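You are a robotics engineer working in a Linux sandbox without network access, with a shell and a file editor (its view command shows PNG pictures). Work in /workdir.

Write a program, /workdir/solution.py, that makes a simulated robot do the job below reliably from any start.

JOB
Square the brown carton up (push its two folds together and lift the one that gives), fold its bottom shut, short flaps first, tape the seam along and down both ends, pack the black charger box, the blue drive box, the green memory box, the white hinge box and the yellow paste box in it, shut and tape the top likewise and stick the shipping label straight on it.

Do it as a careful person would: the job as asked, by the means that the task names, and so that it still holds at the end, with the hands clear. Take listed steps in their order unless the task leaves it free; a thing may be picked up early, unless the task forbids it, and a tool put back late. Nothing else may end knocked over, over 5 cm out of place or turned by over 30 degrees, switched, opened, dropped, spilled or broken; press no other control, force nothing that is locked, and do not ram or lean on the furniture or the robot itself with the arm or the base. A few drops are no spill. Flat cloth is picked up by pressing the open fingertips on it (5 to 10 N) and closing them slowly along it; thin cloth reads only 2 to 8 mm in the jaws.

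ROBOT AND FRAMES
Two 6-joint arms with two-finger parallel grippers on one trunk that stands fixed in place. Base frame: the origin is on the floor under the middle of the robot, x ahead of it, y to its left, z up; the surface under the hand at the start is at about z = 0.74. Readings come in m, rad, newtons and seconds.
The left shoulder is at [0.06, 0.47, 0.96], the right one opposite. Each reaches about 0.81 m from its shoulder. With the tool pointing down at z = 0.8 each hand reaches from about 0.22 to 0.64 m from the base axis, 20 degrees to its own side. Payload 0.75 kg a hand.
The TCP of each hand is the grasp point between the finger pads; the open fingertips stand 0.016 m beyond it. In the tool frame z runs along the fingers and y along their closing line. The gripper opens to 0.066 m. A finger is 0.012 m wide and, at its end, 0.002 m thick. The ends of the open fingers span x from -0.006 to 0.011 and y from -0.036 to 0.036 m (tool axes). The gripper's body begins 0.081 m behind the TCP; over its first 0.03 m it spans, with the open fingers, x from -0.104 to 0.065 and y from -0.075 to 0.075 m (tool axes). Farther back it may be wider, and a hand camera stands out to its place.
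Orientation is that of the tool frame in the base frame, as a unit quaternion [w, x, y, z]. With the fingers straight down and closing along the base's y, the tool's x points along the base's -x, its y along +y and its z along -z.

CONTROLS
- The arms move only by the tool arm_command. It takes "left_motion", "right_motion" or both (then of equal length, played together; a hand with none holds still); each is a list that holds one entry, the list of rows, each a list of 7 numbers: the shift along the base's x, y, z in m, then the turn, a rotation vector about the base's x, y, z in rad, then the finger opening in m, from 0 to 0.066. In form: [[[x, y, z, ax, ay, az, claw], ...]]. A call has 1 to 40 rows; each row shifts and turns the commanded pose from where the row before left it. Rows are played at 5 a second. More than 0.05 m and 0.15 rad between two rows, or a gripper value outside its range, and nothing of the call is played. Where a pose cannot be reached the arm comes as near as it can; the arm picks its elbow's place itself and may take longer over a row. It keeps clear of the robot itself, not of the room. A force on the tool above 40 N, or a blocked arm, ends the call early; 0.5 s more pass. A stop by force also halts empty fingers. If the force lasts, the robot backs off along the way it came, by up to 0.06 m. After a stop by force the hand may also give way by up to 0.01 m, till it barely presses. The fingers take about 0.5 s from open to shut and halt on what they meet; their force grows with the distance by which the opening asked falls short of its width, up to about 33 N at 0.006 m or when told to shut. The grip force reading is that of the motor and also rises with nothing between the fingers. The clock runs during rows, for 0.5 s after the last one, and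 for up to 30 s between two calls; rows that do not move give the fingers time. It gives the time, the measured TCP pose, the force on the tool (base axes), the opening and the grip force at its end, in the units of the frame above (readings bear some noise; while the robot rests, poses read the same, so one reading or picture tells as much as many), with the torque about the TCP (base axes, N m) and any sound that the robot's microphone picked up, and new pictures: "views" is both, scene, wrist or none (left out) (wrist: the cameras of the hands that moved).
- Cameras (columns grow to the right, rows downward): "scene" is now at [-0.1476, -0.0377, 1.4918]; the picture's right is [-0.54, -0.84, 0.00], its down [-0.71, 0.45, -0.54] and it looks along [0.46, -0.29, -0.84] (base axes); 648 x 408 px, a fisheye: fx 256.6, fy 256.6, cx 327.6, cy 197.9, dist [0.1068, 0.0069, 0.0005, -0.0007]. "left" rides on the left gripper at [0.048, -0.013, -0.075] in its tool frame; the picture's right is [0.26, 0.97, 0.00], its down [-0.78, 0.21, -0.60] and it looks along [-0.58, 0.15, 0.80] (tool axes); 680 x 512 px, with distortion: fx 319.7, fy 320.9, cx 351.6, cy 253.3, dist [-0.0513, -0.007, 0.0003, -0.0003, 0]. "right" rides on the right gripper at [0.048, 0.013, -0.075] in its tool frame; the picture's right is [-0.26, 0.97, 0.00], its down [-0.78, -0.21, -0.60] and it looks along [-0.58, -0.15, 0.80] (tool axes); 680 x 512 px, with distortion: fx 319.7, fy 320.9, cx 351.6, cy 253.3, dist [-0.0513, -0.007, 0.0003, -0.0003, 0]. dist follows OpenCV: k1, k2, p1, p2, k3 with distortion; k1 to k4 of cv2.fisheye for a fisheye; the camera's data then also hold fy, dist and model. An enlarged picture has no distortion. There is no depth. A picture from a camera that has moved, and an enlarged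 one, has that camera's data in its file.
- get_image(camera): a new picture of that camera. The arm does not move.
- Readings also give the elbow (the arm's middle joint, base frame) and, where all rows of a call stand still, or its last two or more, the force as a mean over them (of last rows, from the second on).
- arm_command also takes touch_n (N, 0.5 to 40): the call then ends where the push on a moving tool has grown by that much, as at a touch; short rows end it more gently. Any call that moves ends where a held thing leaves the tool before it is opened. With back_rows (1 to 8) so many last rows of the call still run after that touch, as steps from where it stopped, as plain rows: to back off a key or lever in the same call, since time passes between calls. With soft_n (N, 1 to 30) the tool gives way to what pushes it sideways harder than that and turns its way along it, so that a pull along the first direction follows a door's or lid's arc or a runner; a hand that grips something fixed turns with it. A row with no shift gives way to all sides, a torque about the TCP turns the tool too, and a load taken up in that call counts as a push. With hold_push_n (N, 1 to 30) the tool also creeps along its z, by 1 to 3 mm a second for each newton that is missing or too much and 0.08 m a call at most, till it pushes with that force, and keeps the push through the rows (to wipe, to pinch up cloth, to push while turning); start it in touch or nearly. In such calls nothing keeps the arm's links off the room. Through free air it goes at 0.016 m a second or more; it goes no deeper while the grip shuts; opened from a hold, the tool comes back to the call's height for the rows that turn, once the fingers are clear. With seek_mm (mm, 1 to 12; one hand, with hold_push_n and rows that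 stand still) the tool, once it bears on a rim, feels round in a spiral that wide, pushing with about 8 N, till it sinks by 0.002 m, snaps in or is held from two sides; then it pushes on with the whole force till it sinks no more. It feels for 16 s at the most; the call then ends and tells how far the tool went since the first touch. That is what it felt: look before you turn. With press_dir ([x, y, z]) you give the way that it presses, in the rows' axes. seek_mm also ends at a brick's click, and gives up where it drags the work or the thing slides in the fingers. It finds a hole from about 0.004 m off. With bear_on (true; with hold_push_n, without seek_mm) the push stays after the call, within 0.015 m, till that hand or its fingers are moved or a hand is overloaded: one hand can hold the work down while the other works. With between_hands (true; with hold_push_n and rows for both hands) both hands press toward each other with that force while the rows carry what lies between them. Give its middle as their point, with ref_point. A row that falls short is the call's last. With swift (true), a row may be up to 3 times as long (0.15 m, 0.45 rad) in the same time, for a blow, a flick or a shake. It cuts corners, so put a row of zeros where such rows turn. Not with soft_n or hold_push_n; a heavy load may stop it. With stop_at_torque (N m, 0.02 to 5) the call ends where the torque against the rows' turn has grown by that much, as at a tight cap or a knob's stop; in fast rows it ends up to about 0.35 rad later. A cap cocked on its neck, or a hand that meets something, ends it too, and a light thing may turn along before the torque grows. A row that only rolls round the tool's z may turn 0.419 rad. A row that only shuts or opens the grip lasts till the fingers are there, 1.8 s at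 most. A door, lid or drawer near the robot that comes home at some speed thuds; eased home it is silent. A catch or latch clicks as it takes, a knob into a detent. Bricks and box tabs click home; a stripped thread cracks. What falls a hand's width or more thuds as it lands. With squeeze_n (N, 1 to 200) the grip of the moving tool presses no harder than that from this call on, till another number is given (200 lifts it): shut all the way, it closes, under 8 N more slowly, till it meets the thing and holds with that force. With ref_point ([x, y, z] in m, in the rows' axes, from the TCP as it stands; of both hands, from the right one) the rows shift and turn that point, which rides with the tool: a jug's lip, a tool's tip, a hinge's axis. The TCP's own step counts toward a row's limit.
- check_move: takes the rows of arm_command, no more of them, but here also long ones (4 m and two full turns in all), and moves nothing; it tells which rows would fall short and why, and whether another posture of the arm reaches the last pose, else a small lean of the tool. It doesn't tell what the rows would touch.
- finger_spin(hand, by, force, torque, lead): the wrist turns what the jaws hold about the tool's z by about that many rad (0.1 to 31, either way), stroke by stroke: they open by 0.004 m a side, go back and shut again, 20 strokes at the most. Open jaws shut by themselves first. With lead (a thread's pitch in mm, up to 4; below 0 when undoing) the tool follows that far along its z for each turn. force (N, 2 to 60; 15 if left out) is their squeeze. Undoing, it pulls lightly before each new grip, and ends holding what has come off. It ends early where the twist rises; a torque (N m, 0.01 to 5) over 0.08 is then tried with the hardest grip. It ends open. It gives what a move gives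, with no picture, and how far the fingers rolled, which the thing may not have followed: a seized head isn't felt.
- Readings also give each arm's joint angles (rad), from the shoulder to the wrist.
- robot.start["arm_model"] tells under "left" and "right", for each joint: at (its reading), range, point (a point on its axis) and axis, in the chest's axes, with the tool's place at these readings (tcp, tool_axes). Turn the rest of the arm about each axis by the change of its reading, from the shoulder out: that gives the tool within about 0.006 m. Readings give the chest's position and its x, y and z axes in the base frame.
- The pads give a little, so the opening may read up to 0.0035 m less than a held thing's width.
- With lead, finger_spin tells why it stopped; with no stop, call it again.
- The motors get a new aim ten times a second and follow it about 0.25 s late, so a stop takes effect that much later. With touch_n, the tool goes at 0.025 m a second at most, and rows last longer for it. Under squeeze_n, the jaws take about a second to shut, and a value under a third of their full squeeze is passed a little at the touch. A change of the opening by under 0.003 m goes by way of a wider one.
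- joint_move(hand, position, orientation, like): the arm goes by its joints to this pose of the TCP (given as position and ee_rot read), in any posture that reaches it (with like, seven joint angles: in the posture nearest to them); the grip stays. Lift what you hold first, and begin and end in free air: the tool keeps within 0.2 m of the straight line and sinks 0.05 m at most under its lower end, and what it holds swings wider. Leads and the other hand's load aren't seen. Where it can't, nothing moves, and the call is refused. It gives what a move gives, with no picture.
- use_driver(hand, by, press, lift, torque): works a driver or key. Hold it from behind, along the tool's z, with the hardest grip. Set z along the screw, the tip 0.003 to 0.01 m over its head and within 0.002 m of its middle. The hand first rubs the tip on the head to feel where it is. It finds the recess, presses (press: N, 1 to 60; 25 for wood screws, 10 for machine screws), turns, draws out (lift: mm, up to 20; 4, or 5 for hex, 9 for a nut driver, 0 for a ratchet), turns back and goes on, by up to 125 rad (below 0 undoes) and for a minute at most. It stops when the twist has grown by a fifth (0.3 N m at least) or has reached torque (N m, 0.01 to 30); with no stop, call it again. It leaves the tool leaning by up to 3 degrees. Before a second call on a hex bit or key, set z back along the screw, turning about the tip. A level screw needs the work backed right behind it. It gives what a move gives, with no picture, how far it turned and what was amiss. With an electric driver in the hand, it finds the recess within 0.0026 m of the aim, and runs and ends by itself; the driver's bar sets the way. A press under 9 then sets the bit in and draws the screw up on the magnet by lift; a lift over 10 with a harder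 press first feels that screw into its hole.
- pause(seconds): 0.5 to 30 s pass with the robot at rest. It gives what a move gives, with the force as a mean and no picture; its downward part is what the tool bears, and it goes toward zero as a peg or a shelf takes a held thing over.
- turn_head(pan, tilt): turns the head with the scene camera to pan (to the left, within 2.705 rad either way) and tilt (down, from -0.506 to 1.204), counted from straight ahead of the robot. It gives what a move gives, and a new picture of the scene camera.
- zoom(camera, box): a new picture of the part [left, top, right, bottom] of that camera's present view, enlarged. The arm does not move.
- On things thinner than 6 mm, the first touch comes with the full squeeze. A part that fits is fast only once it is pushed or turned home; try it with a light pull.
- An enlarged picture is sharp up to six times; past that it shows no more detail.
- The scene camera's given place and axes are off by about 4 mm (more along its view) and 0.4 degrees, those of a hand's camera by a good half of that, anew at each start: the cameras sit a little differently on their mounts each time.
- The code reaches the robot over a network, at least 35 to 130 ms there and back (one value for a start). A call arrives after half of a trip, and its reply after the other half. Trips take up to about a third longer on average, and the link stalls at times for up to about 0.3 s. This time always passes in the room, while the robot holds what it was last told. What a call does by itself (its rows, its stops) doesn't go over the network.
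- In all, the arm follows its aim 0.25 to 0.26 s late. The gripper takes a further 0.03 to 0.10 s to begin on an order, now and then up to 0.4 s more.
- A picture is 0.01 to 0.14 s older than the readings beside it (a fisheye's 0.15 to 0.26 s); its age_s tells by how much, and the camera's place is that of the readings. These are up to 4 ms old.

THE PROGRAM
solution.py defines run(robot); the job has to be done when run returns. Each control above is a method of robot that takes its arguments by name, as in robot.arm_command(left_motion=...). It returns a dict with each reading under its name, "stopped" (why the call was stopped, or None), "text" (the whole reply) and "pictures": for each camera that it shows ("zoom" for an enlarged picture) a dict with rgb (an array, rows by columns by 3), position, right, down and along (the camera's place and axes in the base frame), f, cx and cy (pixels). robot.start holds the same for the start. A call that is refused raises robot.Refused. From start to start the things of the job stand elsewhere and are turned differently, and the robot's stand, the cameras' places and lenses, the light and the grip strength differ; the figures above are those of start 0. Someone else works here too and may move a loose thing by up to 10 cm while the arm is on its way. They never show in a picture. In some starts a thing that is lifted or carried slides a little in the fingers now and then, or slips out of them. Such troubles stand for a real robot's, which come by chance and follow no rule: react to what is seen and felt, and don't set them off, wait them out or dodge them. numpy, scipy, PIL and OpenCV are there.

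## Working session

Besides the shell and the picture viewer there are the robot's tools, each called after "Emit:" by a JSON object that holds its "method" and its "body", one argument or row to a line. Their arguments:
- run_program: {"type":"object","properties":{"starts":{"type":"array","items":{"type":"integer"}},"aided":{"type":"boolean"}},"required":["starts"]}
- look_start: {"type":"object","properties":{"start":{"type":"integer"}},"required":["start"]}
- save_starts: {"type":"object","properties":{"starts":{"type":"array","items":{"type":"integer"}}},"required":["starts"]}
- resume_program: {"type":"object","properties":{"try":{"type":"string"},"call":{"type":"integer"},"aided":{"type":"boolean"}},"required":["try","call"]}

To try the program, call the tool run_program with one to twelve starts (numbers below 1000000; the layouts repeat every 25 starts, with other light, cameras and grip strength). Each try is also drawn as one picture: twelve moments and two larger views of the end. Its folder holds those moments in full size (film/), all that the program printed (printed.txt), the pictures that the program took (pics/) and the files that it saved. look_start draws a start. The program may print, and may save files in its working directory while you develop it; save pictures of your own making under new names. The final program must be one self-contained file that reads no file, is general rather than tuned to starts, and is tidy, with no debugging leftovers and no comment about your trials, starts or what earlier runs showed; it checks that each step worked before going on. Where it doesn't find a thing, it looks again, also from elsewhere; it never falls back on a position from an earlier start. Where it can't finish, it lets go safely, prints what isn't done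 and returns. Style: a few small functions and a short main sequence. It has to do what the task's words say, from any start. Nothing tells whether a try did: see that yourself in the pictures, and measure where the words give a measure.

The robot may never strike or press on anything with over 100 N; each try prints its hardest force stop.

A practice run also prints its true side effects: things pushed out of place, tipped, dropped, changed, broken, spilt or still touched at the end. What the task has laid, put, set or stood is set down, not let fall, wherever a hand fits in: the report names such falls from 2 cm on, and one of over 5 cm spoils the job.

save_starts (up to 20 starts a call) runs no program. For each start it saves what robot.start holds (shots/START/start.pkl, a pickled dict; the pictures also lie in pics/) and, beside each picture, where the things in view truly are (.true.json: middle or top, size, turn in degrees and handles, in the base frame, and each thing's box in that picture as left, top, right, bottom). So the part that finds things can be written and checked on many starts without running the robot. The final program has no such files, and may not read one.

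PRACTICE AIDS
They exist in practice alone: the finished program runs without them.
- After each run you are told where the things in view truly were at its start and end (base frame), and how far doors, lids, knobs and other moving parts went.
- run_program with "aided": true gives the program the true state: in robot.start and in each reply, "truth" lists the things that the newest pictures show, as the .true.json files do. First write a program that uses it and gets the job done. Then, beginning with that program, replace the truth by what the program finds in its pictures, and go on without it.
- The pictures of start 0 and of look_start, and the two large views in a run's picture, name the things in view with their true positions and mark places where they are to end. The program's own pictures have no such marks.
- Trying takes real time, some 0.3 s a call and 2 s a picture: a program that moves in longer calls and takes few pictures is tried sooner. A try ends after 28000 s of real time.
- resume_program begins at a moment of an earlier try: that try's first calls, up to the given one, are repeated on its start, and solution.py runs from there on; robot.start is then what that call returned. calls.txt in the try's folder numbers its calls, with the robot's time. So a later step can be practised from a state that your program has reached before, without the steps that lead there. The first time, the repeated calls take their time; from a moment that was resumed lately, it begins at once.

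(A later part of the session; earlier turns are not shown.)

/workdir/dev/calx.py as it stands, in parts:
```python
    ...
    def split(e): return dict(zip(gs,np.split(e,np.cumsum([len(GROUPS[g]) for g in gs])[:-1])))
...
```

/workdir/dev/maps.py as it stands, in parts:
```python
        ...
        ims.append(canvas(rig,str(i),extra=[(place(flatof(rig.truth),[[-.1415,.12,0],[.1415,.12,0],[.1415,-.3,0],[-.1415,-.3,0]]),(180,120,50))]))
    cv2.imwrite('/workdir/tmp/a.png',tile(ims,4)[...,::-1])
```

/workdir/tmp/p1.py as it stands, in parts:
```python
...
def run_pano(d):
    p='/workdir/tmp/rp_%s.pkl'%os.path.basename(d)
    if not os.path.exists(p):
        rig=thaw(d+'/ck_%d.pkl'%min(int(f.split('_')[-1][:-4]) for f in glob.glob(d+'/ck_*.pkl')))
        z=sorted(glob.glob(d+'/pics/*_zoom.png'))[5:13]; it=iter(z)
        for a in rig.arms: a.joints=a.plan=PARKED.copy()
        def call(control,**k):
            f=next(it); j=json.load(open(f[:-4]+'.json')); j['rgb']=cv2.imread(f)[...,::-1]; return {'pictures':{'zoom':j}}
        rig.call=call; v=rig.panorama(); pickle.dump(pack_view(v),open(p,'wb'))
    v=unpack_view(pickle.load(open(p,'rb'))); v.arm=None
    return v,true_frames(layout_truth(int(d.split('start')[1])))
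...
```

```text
truly, at the start (base frame, m): black charger box middle [0.354, 0.182, 0.758], turned 69.0 degrees; brown carton inside top [0.405, -0.015, 0.833], turned -99.0 degrees; blue drive box middle [0.47, 0.235, 0.751], turned -80.0 degrees; green memory box middle [0.662, 0.121, 0.749], turned 34.0 degrees; white hinge box middle [0.667, -0.113, 0.754], turned -136.0 degrees; yellow paste box middle [0.657, -0.286, 0.751], turned 121.0 degrees; shipping label middle [0.558, 0.25, 0.815], turned -90.0 degrees; brown carton back wall middle [0.423, -0.199, 0.752], turned to 178.0 degrees (shut 90.0, open 0.0); brown carton back bottom flap middle [0.327, -0.185, 0.752], turned to 0.0 degrees (shut 90.0, open 0.0); brown carton back top flap middle [0.518, -0.214, 0.752], turned to 0.0 degrees (shut 90.0, open 0.0); brown carton front bottom flap middle [0.354, -0.007, 0.742], turned to 0.0 degrees (shut 90.0, open 0.0); brown carton left wall middle [0.454, 0.008, 0.749], turned to 2.0 degrees (shut 90.0, open 0.0); brown carton left bottom flap middle [0.362, 0.022, 0.749], turned to 0.0 degrees (shut 90.0, open 0.0); brown carton front top flap middle [0.545, -0.036, 0.742], turned to 0.0 degrees (shut 90.0, open 0.0); brown carton left top flap middle [0.545, -0.005, 0.749], turned to 0.0 degrees (shut 90.0, open 0.0); lithium cell middle [0.396, 0.393, 0.755], turned 90.0 degrees
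truly, at the end (base frame, m): brown carton middle [0.482, -0.172, 0.792], turned -61.0 degrees; shipping label middle [0.369, -0.231, 0.845], turned -150.0 degrees; brown carton right top flap middle [0.439, -0.285, 0.839], turned to 90.0 degrees (shut 90.0, open 0.0); lithium cell middle [0.396, 0.477, 0.755], turned -90.0 degrees; brown carton back top flap middle [0.362, -0.242, 0.843], turned to 90.1 degrees (shut 90.0, open 0.0); lithium cell middle [0.434, 0.477, 0.755], turned -90.0 degrees; lithium cell middle [0.396, 0.393, 0.755], turned 90.0 degrees; brown carton right wall middle [0.462, -0.324, 0.792], turned to 89.3 degrees (shut 90.0, open 0.0); lithium cell middle [0.472, 0.477, 0.755], turned 90.0 degrees; lithium cell middle [0.434, 0.393, 0.755], turned -90.0 degrees; red tape gun middle [0.51, -0.477, 0.769], turned 21.0 degrees; lithium cell middle [0.472, 0.393, 0.755], turned -90.0 degrees; brown carton back wall middle [0.322, -0.264, 0.792], turned to 90.7 degrees (shut 90.0, open 0.0); lithium cell middle [0.51, 0.477, 0.755], turned 90.0 degrees; cell cradle middle [0.47, 0.435, 0.744], turned -90.0 degrees; lithium cell middle [0.51, 0.393, 0.755], turned -90.0 degrees
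truly, parts that move: brown carton back wall turns from 90 (shut) to 0 (open) degrees: 178 at the start, 45 to 178 on the way, 90.7 at the end; brown carton back bottom flap turns from 90 (shut) to 0 (open) degrees: 0 at the start, 0 to 90.3 on the way, 90 at the end; brown carton back top flap turns from 90 (shut) to 0 (open) degrees: 0 at the start, -0.1 to 90.3 on the way, 90.1 at the end; brown carton front bottom flap turns from 90 (shut) to 0 (open) degrees: 0 at the start, 0 to 90.3 on the way, 90 at the end; brown carton left wall turns from 90 (shut) to 0 (open) degrees: 2 at the start, 2 to 90.7 on the way, 89.3 at the end; brown carton left bottom flap turns from 90 (shut) to 0 (open) degrees: 0 at the start, 0 to 148.7 on the way, 89.7 at the end; brown carton front top flap turns from 90 (shut) to 0 (open) degrees: 0 at the start, -0.5 to 90.3 on the way, 90.2 at the end; brown carton left top flap turns from 90 (shut) to 0 (open) degrees: 0 at the start, 0 to 142.5 on the way, 90 at the end
The carton is packed, taped and labelled.

start 134: the program ran to its end; ended at 1213 s after 607 calls; force stops 1, the hardest at 40 N; side effects: none; picture: runs/079_start134/film.png
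truly, at the start (base frame, m): brown carton middle [0.46, -0.175, 0.742], turned -90.0 degrees; black charger box middle [0.345, 0.09, 0.758], turned -87.0 degrees; brown carton inside top [0.415, -0.175, 0.833], turned -90.0 degrees; blue drive box middle [0.449, 0.065, 0.751], turned 59.0 degrees; green memory box middle [0.662, -0.12, 0.749], turned -103.0 degrees; white hinge box middle [0.693, -0.239, 0.754], turned -9.0 degrees; yellow paste box middle [0.678, -0.386, 0.751], turned -164.0 degrees; shipping label middle [0.558, 0.1, 0.815], turned -90.0 degrees; brown carton back bottom flap middle [0.364, -0.355, 0.752], turned to 0.0 degrees (shut 90.0, open 0.0); brown carton back wall middle [0.46, -0.355, 0.752], turned to 178.0 degrees (shut 90.0, open 0.0); brown carton left bottom flap middle [0.368, -0.145, 0.749], turned to 0.0 degrees (shut 90.0, open 0.0); lithium cell middle [0.396, 0.243, 0.755], turned 90.0 degrees; brown carton left wall middle [0.46, -0.145, 0.749], turned to 2.0 degrees (shut 90.0, open 0.0); label feeder middle [0.581, 0.1, 0.777], turned -90.0 degrees; lithium cell middle [0.434, 0.243, 0.755], turned -90.0 degrees; brown carton front bottom flap middle [0.364, -0.175, 0.742], turned to 0.0 degrees (shut 90.0, open 0.0)
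truly, at the end (base frame, m): brown carton middle [0.49, -0.166, 0.792], turned -59.0 degrees; shipping label middle [0.378, -0.23, 0.845], turned -148.0 degrees; brown carton right top flap middle [0.451, -0.279, 0.839], turned to 90.0 degrees (shut 90.0, open 0.0); grey pack shell middle [0.368, 0.54, 0.746], turned -90.0 degrees; brown carton back top flap middle [0.373, -0.239, 0.843], turned to 89.9 degrees (shut 90.0, open 0.0); brown carton right wall middle [0.475, -0.318, 0.792], turned to 89.3 degrees (shut 90.0, open 0.0); red tape gun middle [0.46, -0.622, 0.769], turned 10.0 degrees; brown carton back wall middle [0.334, -0.262, 0.792], turned to 90.7 degrees (shut 90.0, open 0.0); lithium cell middle [0.396, 0.327, 0.755], turned -90.0 degrees; lithium cell middle [0.434, 0.327, 0.755], turned -90.0 degrees; lithium cell middle [0.472, 0.327, 0.755], turned 90.0 degrees; brown carton front top flap middle [0.451, -0.189, 0.843], turned to 90.2 degrees (shut 90.0, open 0.0); lithium cell middle [0.51, 0.327, 0.755], turned 90.0 degrees; lithium cell middle [0.396, 0.243, 0.755], turned 90.0 degrees; brown carton left top flap middle [0.373, -0.149, 0.839], turned to 90.0 degrees (shut 90.0, open 0.0); cell cradle middle [0.47, 0.285, 0.744], turned -90.0 degrees
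truly, parts that move: brown carton back bottom flap turns from 90 (shut) to 0 (open) degrees: 0 at the start, 0 to 90.4 on the way, 90 at the end; brown carton back wall turns from 90 (shut) to 0 (open) degrees: 178 at the start, 45 to 178 on the way, 90.7 at the end; brown carton left bottom flap turns from 90 (shut) to 0 (open) degrees: 0 at the start, 0 to 149.2 on the way, 89.7 at the end; brown carton left wall turns from 90 (shut) to 0 (open) degrees: 2 at the start, 2 to 135 on the way, 89.3 at the end; brown carton front bottom flap turns from 90 (shut) to 0 (open) degrees: 0 at the start, 0 to 90.3 on the way, 90 at the end; brown carton back top flap turns from 90 (shut) to 0 (open) degrees: 0 at the start, 0 to 90.3 on the way, 89.9 at the end; brown carton left top flap turns from 90 (shut) to 0 (open) degrees: 0 at the start, 0 to 142.5 on the way, 90 at the end; brown carton front top flap turns from 90 (shut) to 0 (open) degrees: 0 at the start, -0.1 to 90.3 on the way, 90.2 at the end
Trying again, as the carton did not come along.
The carton is packed, taped and labelled.

start 135: the program ran to its end; ended at 1211 s after 550 calls; force stops 0; side effects: none; picture: runs/079_start135/film.png
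truly, at the start (base frame, m): brown carton middle [0.406, -0.179, 0.742], turned -71.0 degrees; black charger box middle [0.338, 0.028, 0.758], turned 109.0 degrees; brown carton inside top [0.364, -0.193, 0.833], turned -71.0 degrees; blue drive box middle [0.443, 0.101, 0.751], turned -69.0 degrees; green memory box middle [0.644, -0.105, 0.749], turned 169.0 degrees; white hinge box middle [0.676, -0.231, 0.754], turned -145.0 degrees; yellow paste box middle [0.652, -0.353, 0.751], turned -69.0 degrees; shipping label middle [0.561, 0.036, 0.815], turned -85.0 degrees; brown carton back bottom flap middle [0.374, -0.38, 0.752], turned to 0.0 degrees (shut 90.0, open 0.0); brown carton left wall middle [0.396, -0.15, 0.749], turned to 2.0 degrees (shut 90.0, open 0.0); brown carton back wall middle [0.465, -0.349, 0.752], turned to 178.0 degrees (shut 90.0, open 0.0); brown carton left top flap middle [0.484, -0.12, 0.749], turned to 0.0 degrees (shut 90.0, open 0.0); brown carton left bottom flap middle [0.309, -0.18, 0.749], turned to 0.0 degrees (shut 90.0, open 0.0); brown carton front bottom flap middle [0.315, -0.21, 0.742], turned to 0.0 degrees (shut 90.0, open 0.0); lithium cell middle [0.396, 0.243, 0.755], turned 90.0 degrees; label feeder middle [0.584, 0.038, 0.777], turned -85.0 degrees
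truly, at the end (base frame, m): brown carton middle [0.49, -0.17, 0.792], turned -59.0 degrees; shipping label middle [0.382, -0.232, 0.845], turned -148.0 degrees; brown carton right top flap middle [0.451, -0.284, 0.839], turned to 90.0 degrees (shut 90.0, open 0.0); grey pack shell middle [0.368, 0.54, 0.746], turned -90.0 degrees; brown carton back top flap middle [0.373, -0.244, 0.843], turned to 90.0 degrees (shut 90.0, open 0.0); brown carton right wall middle [0.475, -0.323, 0.792], turned to 89.3 degrees (shut 90.0, open 0.0); brown carton back wall middle [0.334, -0.268, 0.792], turned to 90.7 degrees (shut 90.0, open 0.0); lithium cell middle [0.396, 0.327, 0.755], turned -90.0 degrees; lithium cell middle [0.434, 0.327, 0.755], turned -90.0 degrees; red tape gun middle [0.539, -0.552, 0.769], turned 10.0 degrees; lithium cell middle [0.472, 0.327, 0.755], turned 90.0 degrees; brown carton front top flap middle [0.451, -0.194, 0.843], turned to 90.2 degrees (shut 90.0, open 0.0); lithium cell middle [0.51, 0.327, 0.755], turned 90.0 degrees; lithium cell middle [0.396, 0.243, 0.755], turned 90.0 degrees; brown carton left top flap middle [0.372, -0.154, 0.839], turned to 90.0 degrees (shut 90.0, open 0.0); cell cradle middle [0.47, 0.285, 0.744], turned -90.0 degrees
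truly, parts that move: brown carton back bottom flap turns from 90 (shut) to 0 (open) degrees: 0 at the start, -1 to 90.4 on the way, 90 at the end; brown carton left wall turns from 90 (shut) to 0 (open) degrees: 2 at the start, 2 to 135 on the way, 89.3 at the end; brown carton back wall turns from 90 (shut) to 0 (open) degrees: 178 at the start, 45 to 178 on the way, 90.7 at the end; brown carton left top flap turns from 90 (shut) to 0 (open) degrees: 0 at the start, 0 to 142.5 on the way, 90 at the end; brown carton left bottom flap turns from 90 (shut) to 0 (open) degrees: 0 at the start, 0 to 147.5 on the way, 89.7 at the end; brown carton front bottom flap turns from 90 (shut) to 0 (open) degrees: 0 at the start, -0.6 to 90.4 on the way, 90 at the end; brown carton back top flap turns from 90 (shut) to 0 (open) degrees: 0 at the start, 0 to 90.3 on the way, 90 at the end; brown carton front top flap turns from 90 (shut) to 0 (open) degrees: 0 at the start, -2.6 to 90.3 on the way, 90.2 at the end
The carton is packed, taped and labelled.

start 136: the program ran to its end; ended at 1153 s after 527 calls; force stops 0; side effects: none; picture: runs/079_start136/film.png
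truly, at the start (base frame, m): black charger box middle [0.361, 0.214, 0.758], turned 95.0 degrees; brown carton inside top [0.361, -0.076, 0.833], turned -93.0 degrees; blue drive box middle [0.367, 0.11, 0.751], turned 171.0 degrees; green memory box middle [0.606, 0.038, 0.749], turned -41.0 degrees; white hinge box middle [0.629, -0.074, 0.754], turned -50.0 degrees; yellow paste box middle [0.617, -0.236, 0.751], turned 131.0 degrees; shipping label middle [0.516, 0.198, 0.815], turned -96.0 degrees; brown carton back bottom flap middle [0.299, -0.253, 0.752], turned to 0.0 degrees (shut 90.0, open 0.0); brown carton back wall middle [0.395, -0.259, 0.752], turned to 178.0 degrees (shut 90.0, open 0.0); brown carton front bottom flap middle [0.309, -0.074, 0.742], turned to 0.0 degrees (shut 90.0, open 0.0); brown carton left bottom flap middle [0.315, -0.044, 0.749], turned to 0.0 degrees (shut 90.0, open 0.0); brown carton left wall middle [0.407, -0.049, 0.749], turned to 2.0 degrees (shut 90.0, open 0.0); brown carton back top flap middle [0.491, -0.264, 0.752], turned to 0.0 degrees (shut 90.0, open 0.0); brown carton front top flap middle [0.501, -0.084, 0.742], turned to 0.0 degrees (shut 90.0, open 0.0); brown carton left top flap middle [0.499, -0.054, 0.749], turned to 0.0 degrees (shut 90.0, open 0.0); lithium cell middle [0.346, 0.343, 0.755], turned 90.0 degrees
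truly, at the end (base frame, m): brown carton middle [0.473, -0.179, 0.792], turned -60.0 degrees; shipping label middle [0.359, -0.239, 0.845], turned -150.0 degrees; brown carton right top flap middle [0.431, -0.291, 0.839], turned to 90.0 degrees (shut 90.0, open 0.0); red tape gun middle [0.426, -0.468, 0.769], turned 20.0 degrees; lithium cell middle [0.346, 0.427, 0.755], turned -90.0 degrees; brown carton back top flap middle [0.354, -0.249, 0.843], turned to 90.1 degrees (shut 90.0, open 0.0); lithium cell middle [0.384, 0.427, 0.755], turned -90.0 degrees; lithium cell middle [0.422, 0.427, 0.755], turned 90.0 degrees; brown carton right wall middle [0.454, -0.331, 0.792], turned to 89.3 degrees (shut 90.0, open 0.0); lithium cell middle [0.46, 0.427, 0.755], turned 90.0 degrees; lithium cell middle [0.346, 0.343, 0.755], turned 90.0 degrees; lithium cell middle [0.384, 0.343, 0.755], turned -90.0 degrees; brown carton back wall middle [0.314, -0.271, 0.792], turned to 90.7 degrees (shut 90.0, open 0.0); grey pack shell middle [0.318, 0.64, 0.746], turned -90.0 degrees; cell cradle middle [0.42, 0.385, 0.744], turned -90.0 degrees; lithium cell middle [0.498, 0.427, 0.755], turned -90.0 degrees
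truly, parts that move: brown carton back bottom flap turns from 90 (shut) to 0 (open) degrees: 0 at the start, 0 to 90.3 on the way, 90 at the end; brown carton back wall turns from 90 (shut) to 0 (open) degrees: 178 at the start, 45 to 178 on the way, 90.7 at the end; brown carton front bottom flap turns from 90 (shut) to 0 (open) degrees: 0 at the start, 0 to 90.3 on the way, 90 at the end; brown carton left bottom flap turns from 90 (shut) to 0 (open) degrees: 0 at the start, 0 to 148.7 on the way, 89.7 at the end; brown carton left wall turns from 90 (shut) to 0 (open) degrees: 2 at the start, 2 to 135 on the way, 89.3 at the end; brown carton back top flap turns from 90 (shut) to 0 (open) degrees: 0 at the start, -0.1 to 90.3 on the way, 90.1 at the end; brown carton front top flap turns from 90 (shut) to 0 (open) degrees: 0 at the start, 0 to 90.3 on the way, 90.2 at the end; brown carton left top flap turns from 90 (shut) to 0 (open) degrees: 0 at the start, 0 to 142.5 on the way, 90 at the end
The carton is packed, taped and labelled.

start 140: the program ran to its end; ended at 1144 s after 528 calls; force stops 0; side effects: none; picture: runs/079_start140/film.png
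truly, at the start (base frame, m): black charger box middle [0.286, 0.059, 0.758], turned -95.0 degrees; brown carton inside top [0.343, -0.254, 0.833], turned -87.0 degrees; blue drive box middle [0.447, 0.07, 0.751], turned -55.0 degrees; green memory box middle [0.628, -0.209, 0.749], turned 120.0 degrees; white hinge box middle [0.614, -0.097, 0.754], turned -98.0 degrees; yellow paste box middle [0.619, -0.337, 0.751], turned 123.0 degrees; shipping label middle [0.57, 0.057, 0.815], turned -85.0 degrees; grey pack shell middle [0.318, 0.49, 0.746], turned -90.0 degrees; brown carton back wall middle [0.397, -0.431, 0.752], turned to 178.0 degrees (shut 90.0, open 0.0); brown carton back bottom flap middle [0.301, -0.436, 0.752], turned to 0.0 degrees (shut 90.0, open 0.0); brown carton back top flap middle [0.493, -0.425, 0.752], turned to 0.0 degrees (shut 90.0, open 0.0); brown carton front bottom flap middle [0.291, -0.256, 0.742], turned to 0.0 degrees (shut 90.0, open 0.0); red tape gun middle [0.429, -0.631, 0.769], turned 13.0 degrees; brown carton left wall middle [0.385, -0.221, 0.749], turned to 2.0 degrees (shut 90.0, open 0.0); brown carton left bottom flap middle [0.293, -0.226, 0.749], turned to 0.0 degrees (shut 90.0, open 0.0); brown carton left top flap middle [0.478, -0.216, 0.749], turned to 0.0 degrees (shut 90.0, open 0.0)
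truly, at the end (base frame, m): brown carton middle [0.484, -0.169, 0.792], turned -59.0 degrees; shipping label middle [0.375, -0.23, 0.845], turned -149.0 degrees; brown carton right top flap middle [0.445, -0.283, 0.839], turned to 90.0 degrees (shut 90.0, open 0.0); grey pack shell middle [0.318, 0.49, 0.746], turned -90.0 degrees; brown carton back top flap middle [0.367, -0.242, 0.843], turned to 90.0 degrees (shut 90.0, open 0.0); red tape gun middle [0.43, -0.633, 0.769], turned 13.0 degrees; brown carton right wall middle [0.469, -0.321, 0.792], turned to 89.4 degrees (shut 90.0, open 0.0); brown carton back wall middle [0.328, -0.266, 0.792], turned to 90.6 degrees (shut 90.0, open 0.0); brown carton front top flap middle [0.445, -0.193, 0.843], turned to 90.2 degrees (shut 90.0, open 0.0); lithium cell middle [0.346, 0.277, 0.755], turned -90.0 degrees; lithium cell middle [0.384, 0.277, 0.755], turned -90.0 degrees; lithium cell middle [0.422, 0.277, 0.755], turned 90.0 degrees; lithium cell middle [0.46, 0.277, 0.755], turned 90.0 degrees; brown carton left top flap middle [0.367, -0.152, 0.839], turned to 90.0 degrees (shut 90.0, open 0.0); lithium cell middle [0.498, 0.277, 0.755], turned -90.0 degrees
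truly, parts that move: brown carton back wall turns from 90 (shut) to 0 (open) degrees: 178 at the start, 45 to 178 on the way, 90.6 at the end; brown carton back bottom flap turns from 90 (shut) to 0 (open) degrees: 0 at the start, 0 to 90.3 on the way, 90 at the end; brown carton back top flap turns from 90 (shut) to 0 (open) degrees: 0 at the start, -0.6 to 90.3 on the way, 90 at the end; brown carton front bottom flap turns from 90 (shut) to 0 (open) degrees: 0 at the start, 0 to 90.3 on the way, 90 at the end; brown carton left wall turns from 90 (shut) to 0 (open) degrees: 2 at the start, 2 to 135 on the way, 89.4 at the end; brown carton left bottom flap turns from 90 (shut) to 0 (open) degrees: 0 at the start, 0 to 148.9 on the way, 89.7 at the end; brown carton left top flap turns from 90 (shut) to 0 (open) degrees: 0 at the start, 0 to 142.5 on the way, 90 at the end; brown carton front top flap turns from 90 (shut) to 0 (open) degrees: 0 at the start, -0.7 to 90.3 on the way, 90.2 at the end
Trying again, as the tape gun does not lie where it belongs.
The carton is packed, taped and labelled.

start 141: the program ran to its end; ended at 1071 s after 488 calls; force stops 0; side effects: none; picture: runs/079_start141/film.png
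truly, at the start (base frame, m): black charger box middle [0.322, 0.075, 0.758], turned -122.0 degrees; brown carton inside top [0.317, -0.239, 0.833], turned -99.0 degrees; blue drive box middle [0.387, -0.027, 0.751], turned 177.0 degrees; green memory box middle [0.559, -0.071, 0.749], turned -81.0 degrees; white hinge box middle [0.601, -0.21, 0.754], turned -5.0 degrees; yellow paste box middle [0.592, -0.327, 0.751], turned 106.0 degrees; shipping label middle [0.532, 0.056, 0.815], turned -90.0 degrees; brown carton left wall middle [0.366, -0.216, 0.749], turned to 2.0 degrees (shut 90.0, open 0.0); grey pack shell middle [0.268, 0.49, 0.746], turned -90.0 degrees; brown carton front bottom flap middle [0.266, -0.23, 0.742], turned to 0.0 degrees (shut 90.0, open 0.0); brown carton left bottom flap middle [0.275, -0.201, 0.749], turned to 0.0 degrees (shut 90.0, open 0.0); brown carton back wall middle [0.331, -0.424, 0.752], turned to 178.0 degrees (shut 90.0, open 0.0); brown carton left top flap middle [0.457, -0.231, 0.749], turned to 0.0 degrees (shut 90.0, open 0.0); brown carton front top flap middle [0.456, -0.262, 0.742], turned to 0.0 degrees (shut 90.0, open 0.0); brown carton back bottom flap middle [0.236, -0.408, 0.752], turned to 0.0 degrees (shut 90.0, open 0.0); brown carton back top flap middle [0.426, -0.439, 0.752], turned to 0.0 degrees (shut 90.0, open 0.0)
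truly, at the end (base frame, m): brown carton middle [0.486, -0.169, 0.792], turned -59.0 degrees; shipping label middle [0.375, -0.229, 0.845], turned -148.0 degrees; brown carton right top flap middle [0.447, -0.282, 0.839], turned to 90.0 degrees (shut 90.0, open 0.0); red tape gun middle [0.382, -0.626, 0.769], turned 15.0 degrees; brown carton back top flap middle [0.369, -0.241, 0.843], turned to 90.1 degrees (shut 90.0, open 0.0); grey pack shell middle [0.268, 0.49, 0.746], turned -90.0 degrees; brown carton right wall middle [0.47, -0.321, 0.792], turned to 89.3 degrees (shut 90.0, open 0.0); brown carton back wall middle [0.33, -0.264, 0.792], turned to 90.7 degrees (shut 90.0, open 0.0); brown carton front top flap middle [0.447, -0.192, 0.843], turned to 90.2 degrees (shut 90.0, open 0.0); lithium cell middle [0.334, 0.277, 0.755], turned -90.0 degrees; lithium cell middle [0.372, 0.277, 0.755], turned 90.0 degrees; lithium cell middle [0.296, 0.277, 0.755], turned -90.0 degrees; lithium cell middle [0.41, 0.277, 0.755], turned 90.0 degrees; lithium cell middle [0.448, 0.277, 0.755], turned -90.0 degrees; brown carton left top flap middle [0.369, -0.151, 0.839], turned to 90.0 degrees (shut 90.0, open 0.0)
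truly, parts that move: brown carton left wall turns from 90 (shut) to 0 (open) degrees: 2 at the start, 2 to 135 on the way, 89.3 at the end; brown carton front bottom flap turns from 90 (shut) to 0 (open) degrees: 0 at the start, 0 to 90.3 on the way, 90 at the end; brown carton left bottom flap turns from 90 (shut) to 0 (open) degrees: 0 at the start, -0.4 to 150.3 on the way, 89.7 at the end; brown carton back wall turns from 90 (shut) to 0 (open) degrees: 178 at the start, 45 to 178 on the way, 90.7 at the end; brown carton left top flap turns from 90 (shut) to 0 (open) degrees: 0 at the start, 0 to 142.5 on the way, 90 at the end; brown carton front top flap turns from 90 (shut) to 0 (open) degrees: 0 at the start, -0.7 to 90.3 on the way, 90.2 at the end; brown carton back bottom flap turns from 90 (shut) to 0 (open) degrees: 0 at the start, 0 to 90.3 on the way, 90 at the end; brown carton back top flap turns from 90 (shut) to 0 (open) degrees: 0 at the start, -0.2 to 90.3 on the way, 90.1 at the end
Trying again, as a move was cut short (stopped in row 1 (right hand): the held thing left the tool; the commanded pose is now the measured one).
The carton is packed, taped and labelled.

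start 142: the program ran to its end; ended at 1218 s after 599 calls; force stops 0; side effects: none; picture: runs/079_start142/film.png
truly, at the start (base frame, m): brown carton middle [0.383, -0.079, 0.742], turned -75.0 degrees; black charger box middle [0.287, 0.124, 0.758], turned -32.0 degrees; brown carton inside top [0.34, -0.091, 0.833], turned -75.0 degrees; blue drive box middle [0.391, 0.211, 0.751], turned -85.0 degrees; green memory box middle [0.572, 0.067, 0.749], turned -48.0 degrees; white hinge box middle [0.635, -0.076, 0.754], turned -140.0 degrees; yellow paste box middle [0.653, -0.296, 0.751], turned -74.0 degrees; shipping label middle [0.492, 0.204, 0.815], turned -83.0 degrees; brown carton back bottom flap middle [0.338, -0.278, 0.752], turned to 0.0 degrees (shut 90.0, open 0.0); brown carton back wall middle [0.431, -0.253, 0.752], turned to 178.0 degrees (shut 90.0, open 0.0); brown carton front bottom flap middle [0.291, -0.105, 0.742], turned to 0.0 degrees (shut 90.0, open 0.0); brown carton left bottom flap middle [0.286, -0.075, 0.749], turned to 0.0 degrees (shut 90.0, open 0.0); brown carton back top flap middle [0.524, -0.227, 0.752], turned to 0.0 degrees (shut 90.0, open 0.0); brown carton left wall middle [0.376, -0.05, 0.749], turned to 2.0 degrees (shut 90.0, open 0.0); brown carton front top flap middle [0.476, -0.054, 0.742], turned to 0.0 degrees (shut 90.0, open 0.0); brown carton left top flap middle [0.465, -0.026, 0.749], turned to 0.0 degrees (shut 90.0, open 0.0)
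truly, at the end (base frame, m): brown carton middle [0.488, -0.166, 0.792], turned -58.0 degrees; shipping label middle [0.379, -0.231, 0.846], turned -149.0 degrees; lithium cell middle [0.346, 0.427, 0.755], turned -90.0 degrees; lithium cell middle [0.384, 0.427, 0.755], turned -90.0 degrees; red tape gun middle [0.437, -0.476, 0.769], turned 19.0 degrees; brown carton right top flap middle [0.45, -0.28, 0.839], turned to 90.0 degrees (shut 90.0, open 0.0); lithium cell middle [0.422, 0.427, 0.755], turned 90.0 degrees; brown carton back top flap middle [0.371, -0.24, 0.843], turned to 89.9 degrees (shut 90.0, open 0.0); lithium cell middle [0.46, 0.427, 0.755], turned 90.0 degrees; lithium cell middle [0.346, 0.343, 0.755], turned 90.0 degrees; lithium cell middle [0.384, 0.343, 0.755], turned -90.0 degrees; brown carton right wall middle [0.474, -0.319, 0.792], turned to 89.4 degrees (shut 90.0, open 0.0); cell cradle middle [0.42, 0.385, 0.744], turned -90.0 degrees; grey pack shell middle [0.318, 0.64, 0.746], turned -90.0 degrees; lithium cell middle [0.498, 0.427, 0.755], turned -90.0 degrees; lithium cell middle [0.422, 0.343, 0.755], turned -90.0 degrees
truly, parts that move: brown carton back bottom flap turns from 90 (shut) to 0 (open) degrees: 0 at the start, 0 to 90.3 on the way, 90 at the end; brown carton back wall turns from 90 (shut) to 0 (open) degrees: 178 at the start, 45 to 178 on the way, 90.6 at the end; brown carton front bottom flap turns from 90 (shut) to 0 (open) degrees: 0 at the start, 0 to 90.3 on the way, 90 at the end; brown carton left bottom flap turns from 90 (shut) to 0 (open) degrees: 0 at the start, 0 to 149.5 on the way, 89.7 at the end; brown carton back top flap turns from 90 (shut) to 0 (open) degrees: 0 at the start, 0 to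 90.3 on the way, 89.9 at the end; brown carton left wall turns from 90 (shut) to 0 (open) degrees: 2 at the start, 2 to 135 on the way, 89.4 at the end; brown carton front top flap turns from 90 (shut) to 0 (open) degrees: 0 at the start, -0.9 to 90.3 on the way, 90.2 at the end; brown carton left top flap turns from 90 (shut) to 0 (open) degrees: 0 at the start, 0 to 142.5 on the way, 90 at the end
The carton is packed, taped and labelled.

start 143: the program ran to its end; ended at 1104 s after 530 calls; force stops 0; side effects: none; picture: runs/079_start143/film.png
truly, at the start (base frame, m): brown carton middle [0.41, -0.075, 0.742], turned -90.0 degrees; black charger box middle [0.317, 0.228, 0.758], turned 56.0 degrees; brown carton inside top [0.365, -0.075, 0.833], turned -90.0 degrees; blue drive box middle [0.609, 0.061, 0.751], turned 55.0 degrees; green memory box middle [0.463, 0.089, 0.749], turned -170.0 degrees; white hinge box middle [0.632, -0.127, 0.754], turned -78.0 degrees; yellow paste box middle [0.609, -0.278, 0.751], turned 135.0 degrees; shipping label middle [0.508, 0.2, 0.815], turned -90.0 degrees; brown carton front bottom flap middle [0.314, -0.075, 0.742], turned to 0.0 degrees (shut 90.0, open 0.0); brown carton left bottom flap middle [0.318, -0.045, 0.749], turned to 0.0 degrees (shut 90.0, open 0.0); brown carton back bottom flap middle [0.314, -0.255, 0.752], turned to 0.0 degrees (shut 90.0, open 0.0); brown carton left wall middle [0.41, -0.045, 0.749], turned to 2.0 degrees (shut 90.0, open 0.0); brown carton back wall middle [0.41, -0.255, 0.752], turned to 178.0 degrees (shut 90.0, open 0.0); label feeder middle [0.531, 0.2, 0.777], turned -90.0 degrees; lithium cell middle [0.346, 0.343, 0.755], turned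 90.0 degrees; brown carton left top flap middle [0.502, -0.045, 0.749], turned to 0.0 degrees (shut 90.0, open 0.0)
truly, at the end (base frame, m): brown carton middle [0.477, -0.177, 0.792], turned -60.0 degrees; shipping label middle [0.366, -0.239, 0.845], turned -149.0 degrees; brown carton right top flap middle [0.436, -0.29, 0.839], turned to 90.0 degrees (shut 90.0, open 0.0); red tape gun middle [0.406, -0.518, 0.769], turned 9.0 degrees; lithium cell middle [0.346, 0.427, 0.755], turned -90.0 degrees; lithium cell middle [0.384, 0.427, 0.755], turned -90.0 degrees; brown carton back top flap middle [0.359, -0.248, 0.843], turned to 90.0 degrees (shut 90.0, open 0.0); lithium cell middle [0.422, 0.427, 0.755], turned 90.0 degrees; brown carton right wall middle [0.459, -0.33, 0.792], turned to 89.2 degrees (shut 90.0, open 0.0); lithium cell middle [0.46, 0.427, 0.755], turned 90.0 degrees; lithium cell middle [0.346, 0.343, 0.755], turned 90.0 degrees; lithium cell middle [0.384, 0.343, 0.755], turned -90.0 degrees; grey pack shell middle [0.318, 0.64, 0.746], turned -90.0 degrees; cell cradle middle [0.42, 0.385, 0.744], turned -90.0 degrees; brown carton back wall middle [0.319, -0.271, 0.792], turned to 90.8 degrees (shut 90.0, open 0.0); lithium cell middle [0.498, 0.427, 0.755], turned -90.0 degrees
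truly, parts that move: brown carton front bottom flap turns from 90 (shut) to 0 (open) degrees: 0 at the start, -1 to 90.3 on the way, 90 at the end; brown carton left bottom flap turns from 90 (shut) to 0 (open) degrees: 0 at the start, 0 to 149.5 on the way, 89.7 at the end; brown carton back bottom flap turns from 90 (shut) to 0 (open) degrees: 0 at the start, -1.5 to 90.4 on the way, 90 at the end; brown carton left wall turns from 90 (shut) to 0 (open) degrees: 2 at the start, 2 to 90.1 on the way, 89.2 at the end; brown carton back wall turns from 90 (shut) to 0 (open) degrees: 178 at the start, 45 to 178 on the way, 90.8 at the end; brown carton left top flap turns from 90 (shut) to 0 (open) degrees: 0 at the start, 0 to 142.5 on the way, 90 at the end; brown carton back top flap turns from 90 (shut) to 0 (open) degrees: 0 at the start, 0 to 90.3 on the way, 90 at the end; brown carton front top flap turns from 90 (shut) to 0 (open) degrees: 0 at the start, -1.2 to 90.3 on the way, 90.2 at the end
The carton is packed, taped and labelled.

start 144: the program ran to its end; ended at 1161 s after 527 calls; force stops 0; side effects: none; picture: runs/079_start144/film.png
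truly, at the start (base frame, m): black charger box middle [0.313, 0.214, 0.758], turned -87.0 degrees; brown carton inside top [0.415, -0.025, 0.833], turned -90.0 degrees; blue drive box middle [0.425, 0.274, 0.751], turned 50.0 degrees; green memory box middle [0.642, 0.118, 0.749], turned -72.0 degrees; white hinge box middle [0.668, -0.095, 0.754], turned 164.0 degrees; yellow paste box middle [0.648, -0.287, 0.751], turned -82.0 degrees; shipping label middle [0.558, 0.25, 0.815], turned -90.0 degrees; brown carton back bottom flap middle [0.364, -0.205, 0.752], turned to 0.0 degrees (shut 90.0, open 0.0); brown carton back wall middle [0.46, -0.205, 0.752], turned to 178.0 degrees (shut 90.0, open 0.0); brown carton front bottom flap middle [0.364, -0.025, 0.742], turned to 0.0 degrees (shut 90.0, open 0.0); brown carton left bottom flap middle [0.368, 0.005, 0.749], turned to 0.0 degrees (shut 90.0, open 0.0); brown carton left wall middle [0.46, 0.005, 0.749], turned to 2.0 degrees (shut 90.0, open 0.0); brown carton back top flap middle [0.556, -0.205, 0.752], turned to 0.0 degrees (shut 90.0, open 0.0); brown carton front top flap middle [0.556, -0.025, 0.742], turned to 0.0 degrees (shut 90.0, open 0.0); brown carton left top flap middle [0.552, 0.005, 0.749], turned to 0.0 degrees (shut 90.0, open 0.0); label feeder middle [0.581, 0.25, 0.777], turned -90.0 degrees
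truly, at the end (base frame, m): brown carton middle [0.477, -0.178, 0.792], turned -61.0 degrees; shipping label middle [0.367, -0.234, 0.845], turned -150.0 degrees; brown carton right top flap middle [0.434, -0.29, 0.839], turned to 90.0 degrees (shut 90.0, open 0.0); lithium cell middle [0.396, 0.477, 0.755], turned -90.0 degrees; lithium cell middle [0.434, 0.477, 0.755], turned -90.0 degrees; brown carton back top flap middle [0.357, -0.246, 0.843], turned to 90.1 degrees (shut 90.0, open 0.0); red tape gun middle [0.464, -0.465, 0.769], turned 19.0 degrees; lithium cell middle [0.396, 0.393, 0.755], turned 90.0 degrees; lithium cell middle [0.472, 0.477, 0.755], turned 90.0 degrees; brown carton right wall middle [0.456, -0.329, 0.792], turned to 89.3 degrees (shut 90.0, open 0.0); lithium cell middle [0.434, 0.393, 0.755], turned -90.0 degrees; lithium cell middle [0.51, 0.477, 0.755], turned 90.0 degrees; lithium cell middle [0.472, 0.393, 0.755], turned -90.0 degrees; cell cradle middle [0.47, 0.435, 0.744], turned -90.0 degrees; brown carton back wall middle [0.317, -0.268, 0.792], turned to 90.7 degrees (shut 90.0, open 0.0); lithium cell middle [0.51, 0.393, 0.755], turned -90.0 degrees
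truly, parts that move: brown carton back bottom flap turns from 90 (shut) to 0 (open) degrees: 0 at the start, 0 to 90.3 on the way, 90 at the end; brown carton back wall turns from 90 (shut) to 0 (open) degrees: 178 at the start, 45 to 178 on the way, 90.7 at the end; brown carton front bottom flap turns from 90 (shut) to 0 (open) degrees: 0 at the start, 0 to 90.3 on the way, 90 at the end; brown carton left bottom flap turns from 90 (shut) to 0 (open) degrees: 0 at the start, 0 to 148.8 on the way, 89.7 at the end; brown carton left wall turns from 90 (shut) to 0 (open) degrees: 2 at the start, 2 to 135 on the way, 89.3 at the end; brown carton back top flap turns from 90 (shut) to 0 (open) degrees: 0 at the start, 0 to 90.3 on the way, 90.1 at the end; brown carton front top flap turns from 90 (shut) to 0 (open) degrees: 0 at the start, -1 to 90.3 on the way, 90.2 at the end; brown carton left top flap turns from 90 (shut) to 0 (open) degrees: 0 at the start, 0 to 142.5 on the way, 90 at the end
Trying again, as a move was cut short (stopped in row 1 (right hand): the held thing left the tool; the commanded pose is now the measured one).
The carton is packed, taped and labelled.
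```

```bash
cd /workdir && cp solution.py tmp/solution_079.py; ls runs/079_start128 runs/079_start128/film; ls runs/079_start128/pics | wc -l; ls runs/079_start128/pics | grep png | tail -60 | tr '\n' ' '; cat dev/mont.py; cat tmp/v1.py
```

```text
runs/079_start128:
calls.txt
film
film.png
pics
printed.txt
solution.py

runs/079_start128/film:
00_0s.png
01_39s.png
02_76s.png
03_111s.png
04_163s.png
05_258s.png
06_358s.png
07_492s.png
08_683s.png
09_807s.png
10_948s.png
11_1090s.png
358
374_zoom.png 380_zoom.png 381_zoom.png 383_right.png 388_right.png 389_zoom.png 396_zoom.png 403_left.png 404_right.png 405_zoom.png 419_zoom.png 420_zoom.png 423_zoom.png 431_zoom.png 432_zoom.png 433_zoom.png 440_right.png 441_zoom.png 453_zoom.png 454_zoom.png 455_zoom.png 456_zoom.png 458_zoom.png 463_zoom.png 467_left.png 468_zoom.png 469_zoom.png 473_left.png 474_zoom.png 480_left.png 481_zoom.png 482_zoom.png 491_left.png 492_zoom.png 493_zoom.png 504_left.png 505_zoom.png 506_zoom.png 518_zoom.png 519_zoom.png 521_zoom.png 523_left.png 526_right.png 528_zoom.png 529_zoom.png 530_zoom.png 531_zoom.png 533_left.png 534_zoom.png 538_zoom.png 540_zoom.png 541_zoom.png 552_zoom.png 553_zoom.png 555_right.png 556_zoom.png 559_right.png 560_zoom.png 563_zoom.png 564_zoom.png #!/usr/bin/env python3
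"""mont.py out cols scale files..."""
import sys,cv2,numpy as np,os
out,cols,sc=sys.argv[1],int(sys.argv[2]),float(sys.argv[3])
ims=[]
for f in sys.argv[4:]:
    im=cv2.imread(f); im=cv2.resize(im,None,fx=sc,fy=sc,interpolation=cv2.INTER_AREA if sc<1 else cv2.INTER_CUBIC)
    cv2.putText(im,os.path.basename(f)[:-4],(3,14),0,0.5,(0,255,255),1); ims.append(im)
H=max(i.shape[0] for i in ims); W=max(i.shape[1] for i in ims)
rows=(len(ims)+cols-1)//cols
M=np.zeros((rows*H,cols*W,3),np.uint8)
for k,i in enumerate(ims): M[k//cols*H:k//cols*H+i.shape[0],k%cols*W:k%cols*W+i.shape[1]]=i
cv2.imwrite(out,M)
import sys; sys.path.insert(0,'/workdir/dev')
from data import *
def unrolled(c,views):
    """the seam's surroundings unrolled: right wall, top, left wall"""
    out=[]
    for v in views:
        s,x=np.meshgrid(np.arange(-.205,.205,.0008),np.arange(-.05,.05,.0008))
        over=np.maximum(np.abs(s)-BODY[1],0); P=place(c.lid,np.stack([x,np.clip(s,-BODY[1],BODY[1]),CARD-over],-1))
        N=np.where((over>0)[...,None],np.sign(s)[...,None]*c.lid[:3,1],Z); f=(unit(v.eye-P)*N).sum(-1)*v.shows(P)
        out.append((f,v.sample(P)))
    k=np.argmax([f for f,_ in out],0); return np.take_along_axis(np.array([im for _,im in out]),k[None,...,None],0)[0]
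if __name__=='__main__':
    ims=[]
    for pat in sys.argv[1:]:
      for f in sorted(glob.glob('/workdir/runs/'+pat+'/[0-9][0-9][0-9]_tape.pkl')):
        d=thaw(f); im=unrolled(d['carton'],[unpack_view(v) for v in d['views']]).copy(); cv2.putText(im,f.split('_start')[1][:-9],(3,14),0,.5,(255,255,0),1); ims.append(im)
    save('a',tile(ims,2) if 0 else np.vstack([np.hstack(r) for r in zip(ims[::2],(ims+[0*ims[0]])[1::2])]),1)
```

View /workdir/runs/079_start128/film.png

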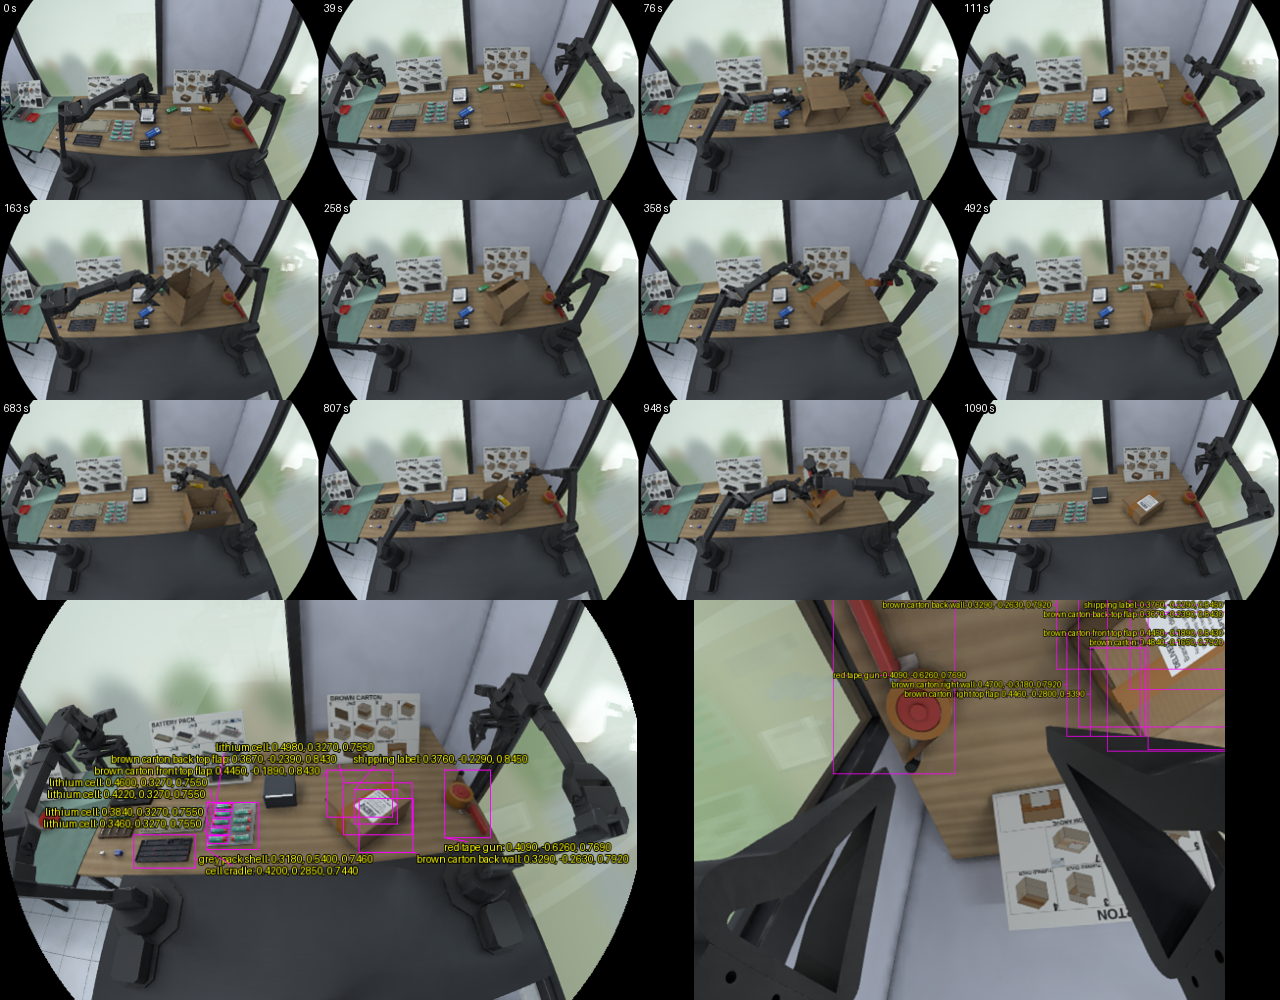

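```bash
cd /workdir && cat runs/079_start128/pics/564_zoom.json; echo; tail -30 runs/079_start128/calls.txt | cut -c1-220; cat > tmp/w1.py <<'E'
import glob,cv2,numpy as np,sys
ims=[]
for d in sorted(glob.glob('/workdir/runs/'+sys.argv[1])):
    f=sorted(glob.glob(d+'/pics/*_zoom.png'))[int(sys.argv[2])]
    im=cv2.imread(f); im=cv2.resize(im,(480,int(480*im.shape[0]/im.shape[1])),interpolation=cv2.INTER_AREA); cv2.putText(im,d.split('_start')[1],(3,16),0,.6,(0,255,255),2); ims.append(im)
H=max(i.shape[0] for i in ims); ims=[np.pad(i,((0,H-i.shape[0]),(0,0),(0,0))) for i in ims]
while len(ims)%4: ims.append(0*ims[0])
cv2.imwrite('/workdir/tmp/a.png',np.vstack([np.hstack(ims[k:k+4]) for k in range(0,len(ims),4)]))
E
python3 tmp/w1.py '079*' -1
```

```text
{"position": [-0.1284, -0.0077, 1.5029], "right": [-0.0976, -0.9952, 0.0], "down": [-0.7479, 0.0734, -0.6597], "along": [0.6566, -0.0644, -0.7515], "f": 1758.0, "cx": 6.5, "cy": 197.0, "age_s": 0.195}
482 1024.7 s zoom
483 1027.4 s arm_command
484 1029.0 s arm_command
485 1033.8 s arm_command
486 1033.8 s zoom
487 1037.4 s arm_command
488 1037.4 s zoom
489 1038.0 s zoom
490 1042.7 s arm_command
491 1045.3 s arm_command
492 1047.7 s arm_command
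493 1049.5 s arm_command
494 1051.8 s arm_command
495 1053.6 s arm_command
496 1055.6 s arm_command
497 1062.0 s arm_command
498 1064.6 s arm_command
499 1064.7 s zoom
500 1065.3 s zoom
501 1068.5 s arm_command
502 1068.6 s get_image
503 1068.7 s zoom
504 1076.5 s arm_command
505 1078.1 s arm_command
506 1078.2 s get_image
507 1078.2 s zoom
508 1086.2 s arm_command
509 1089.3 s arm_command
510 1089.4 s zoom
511 1090.1 s zoom
```

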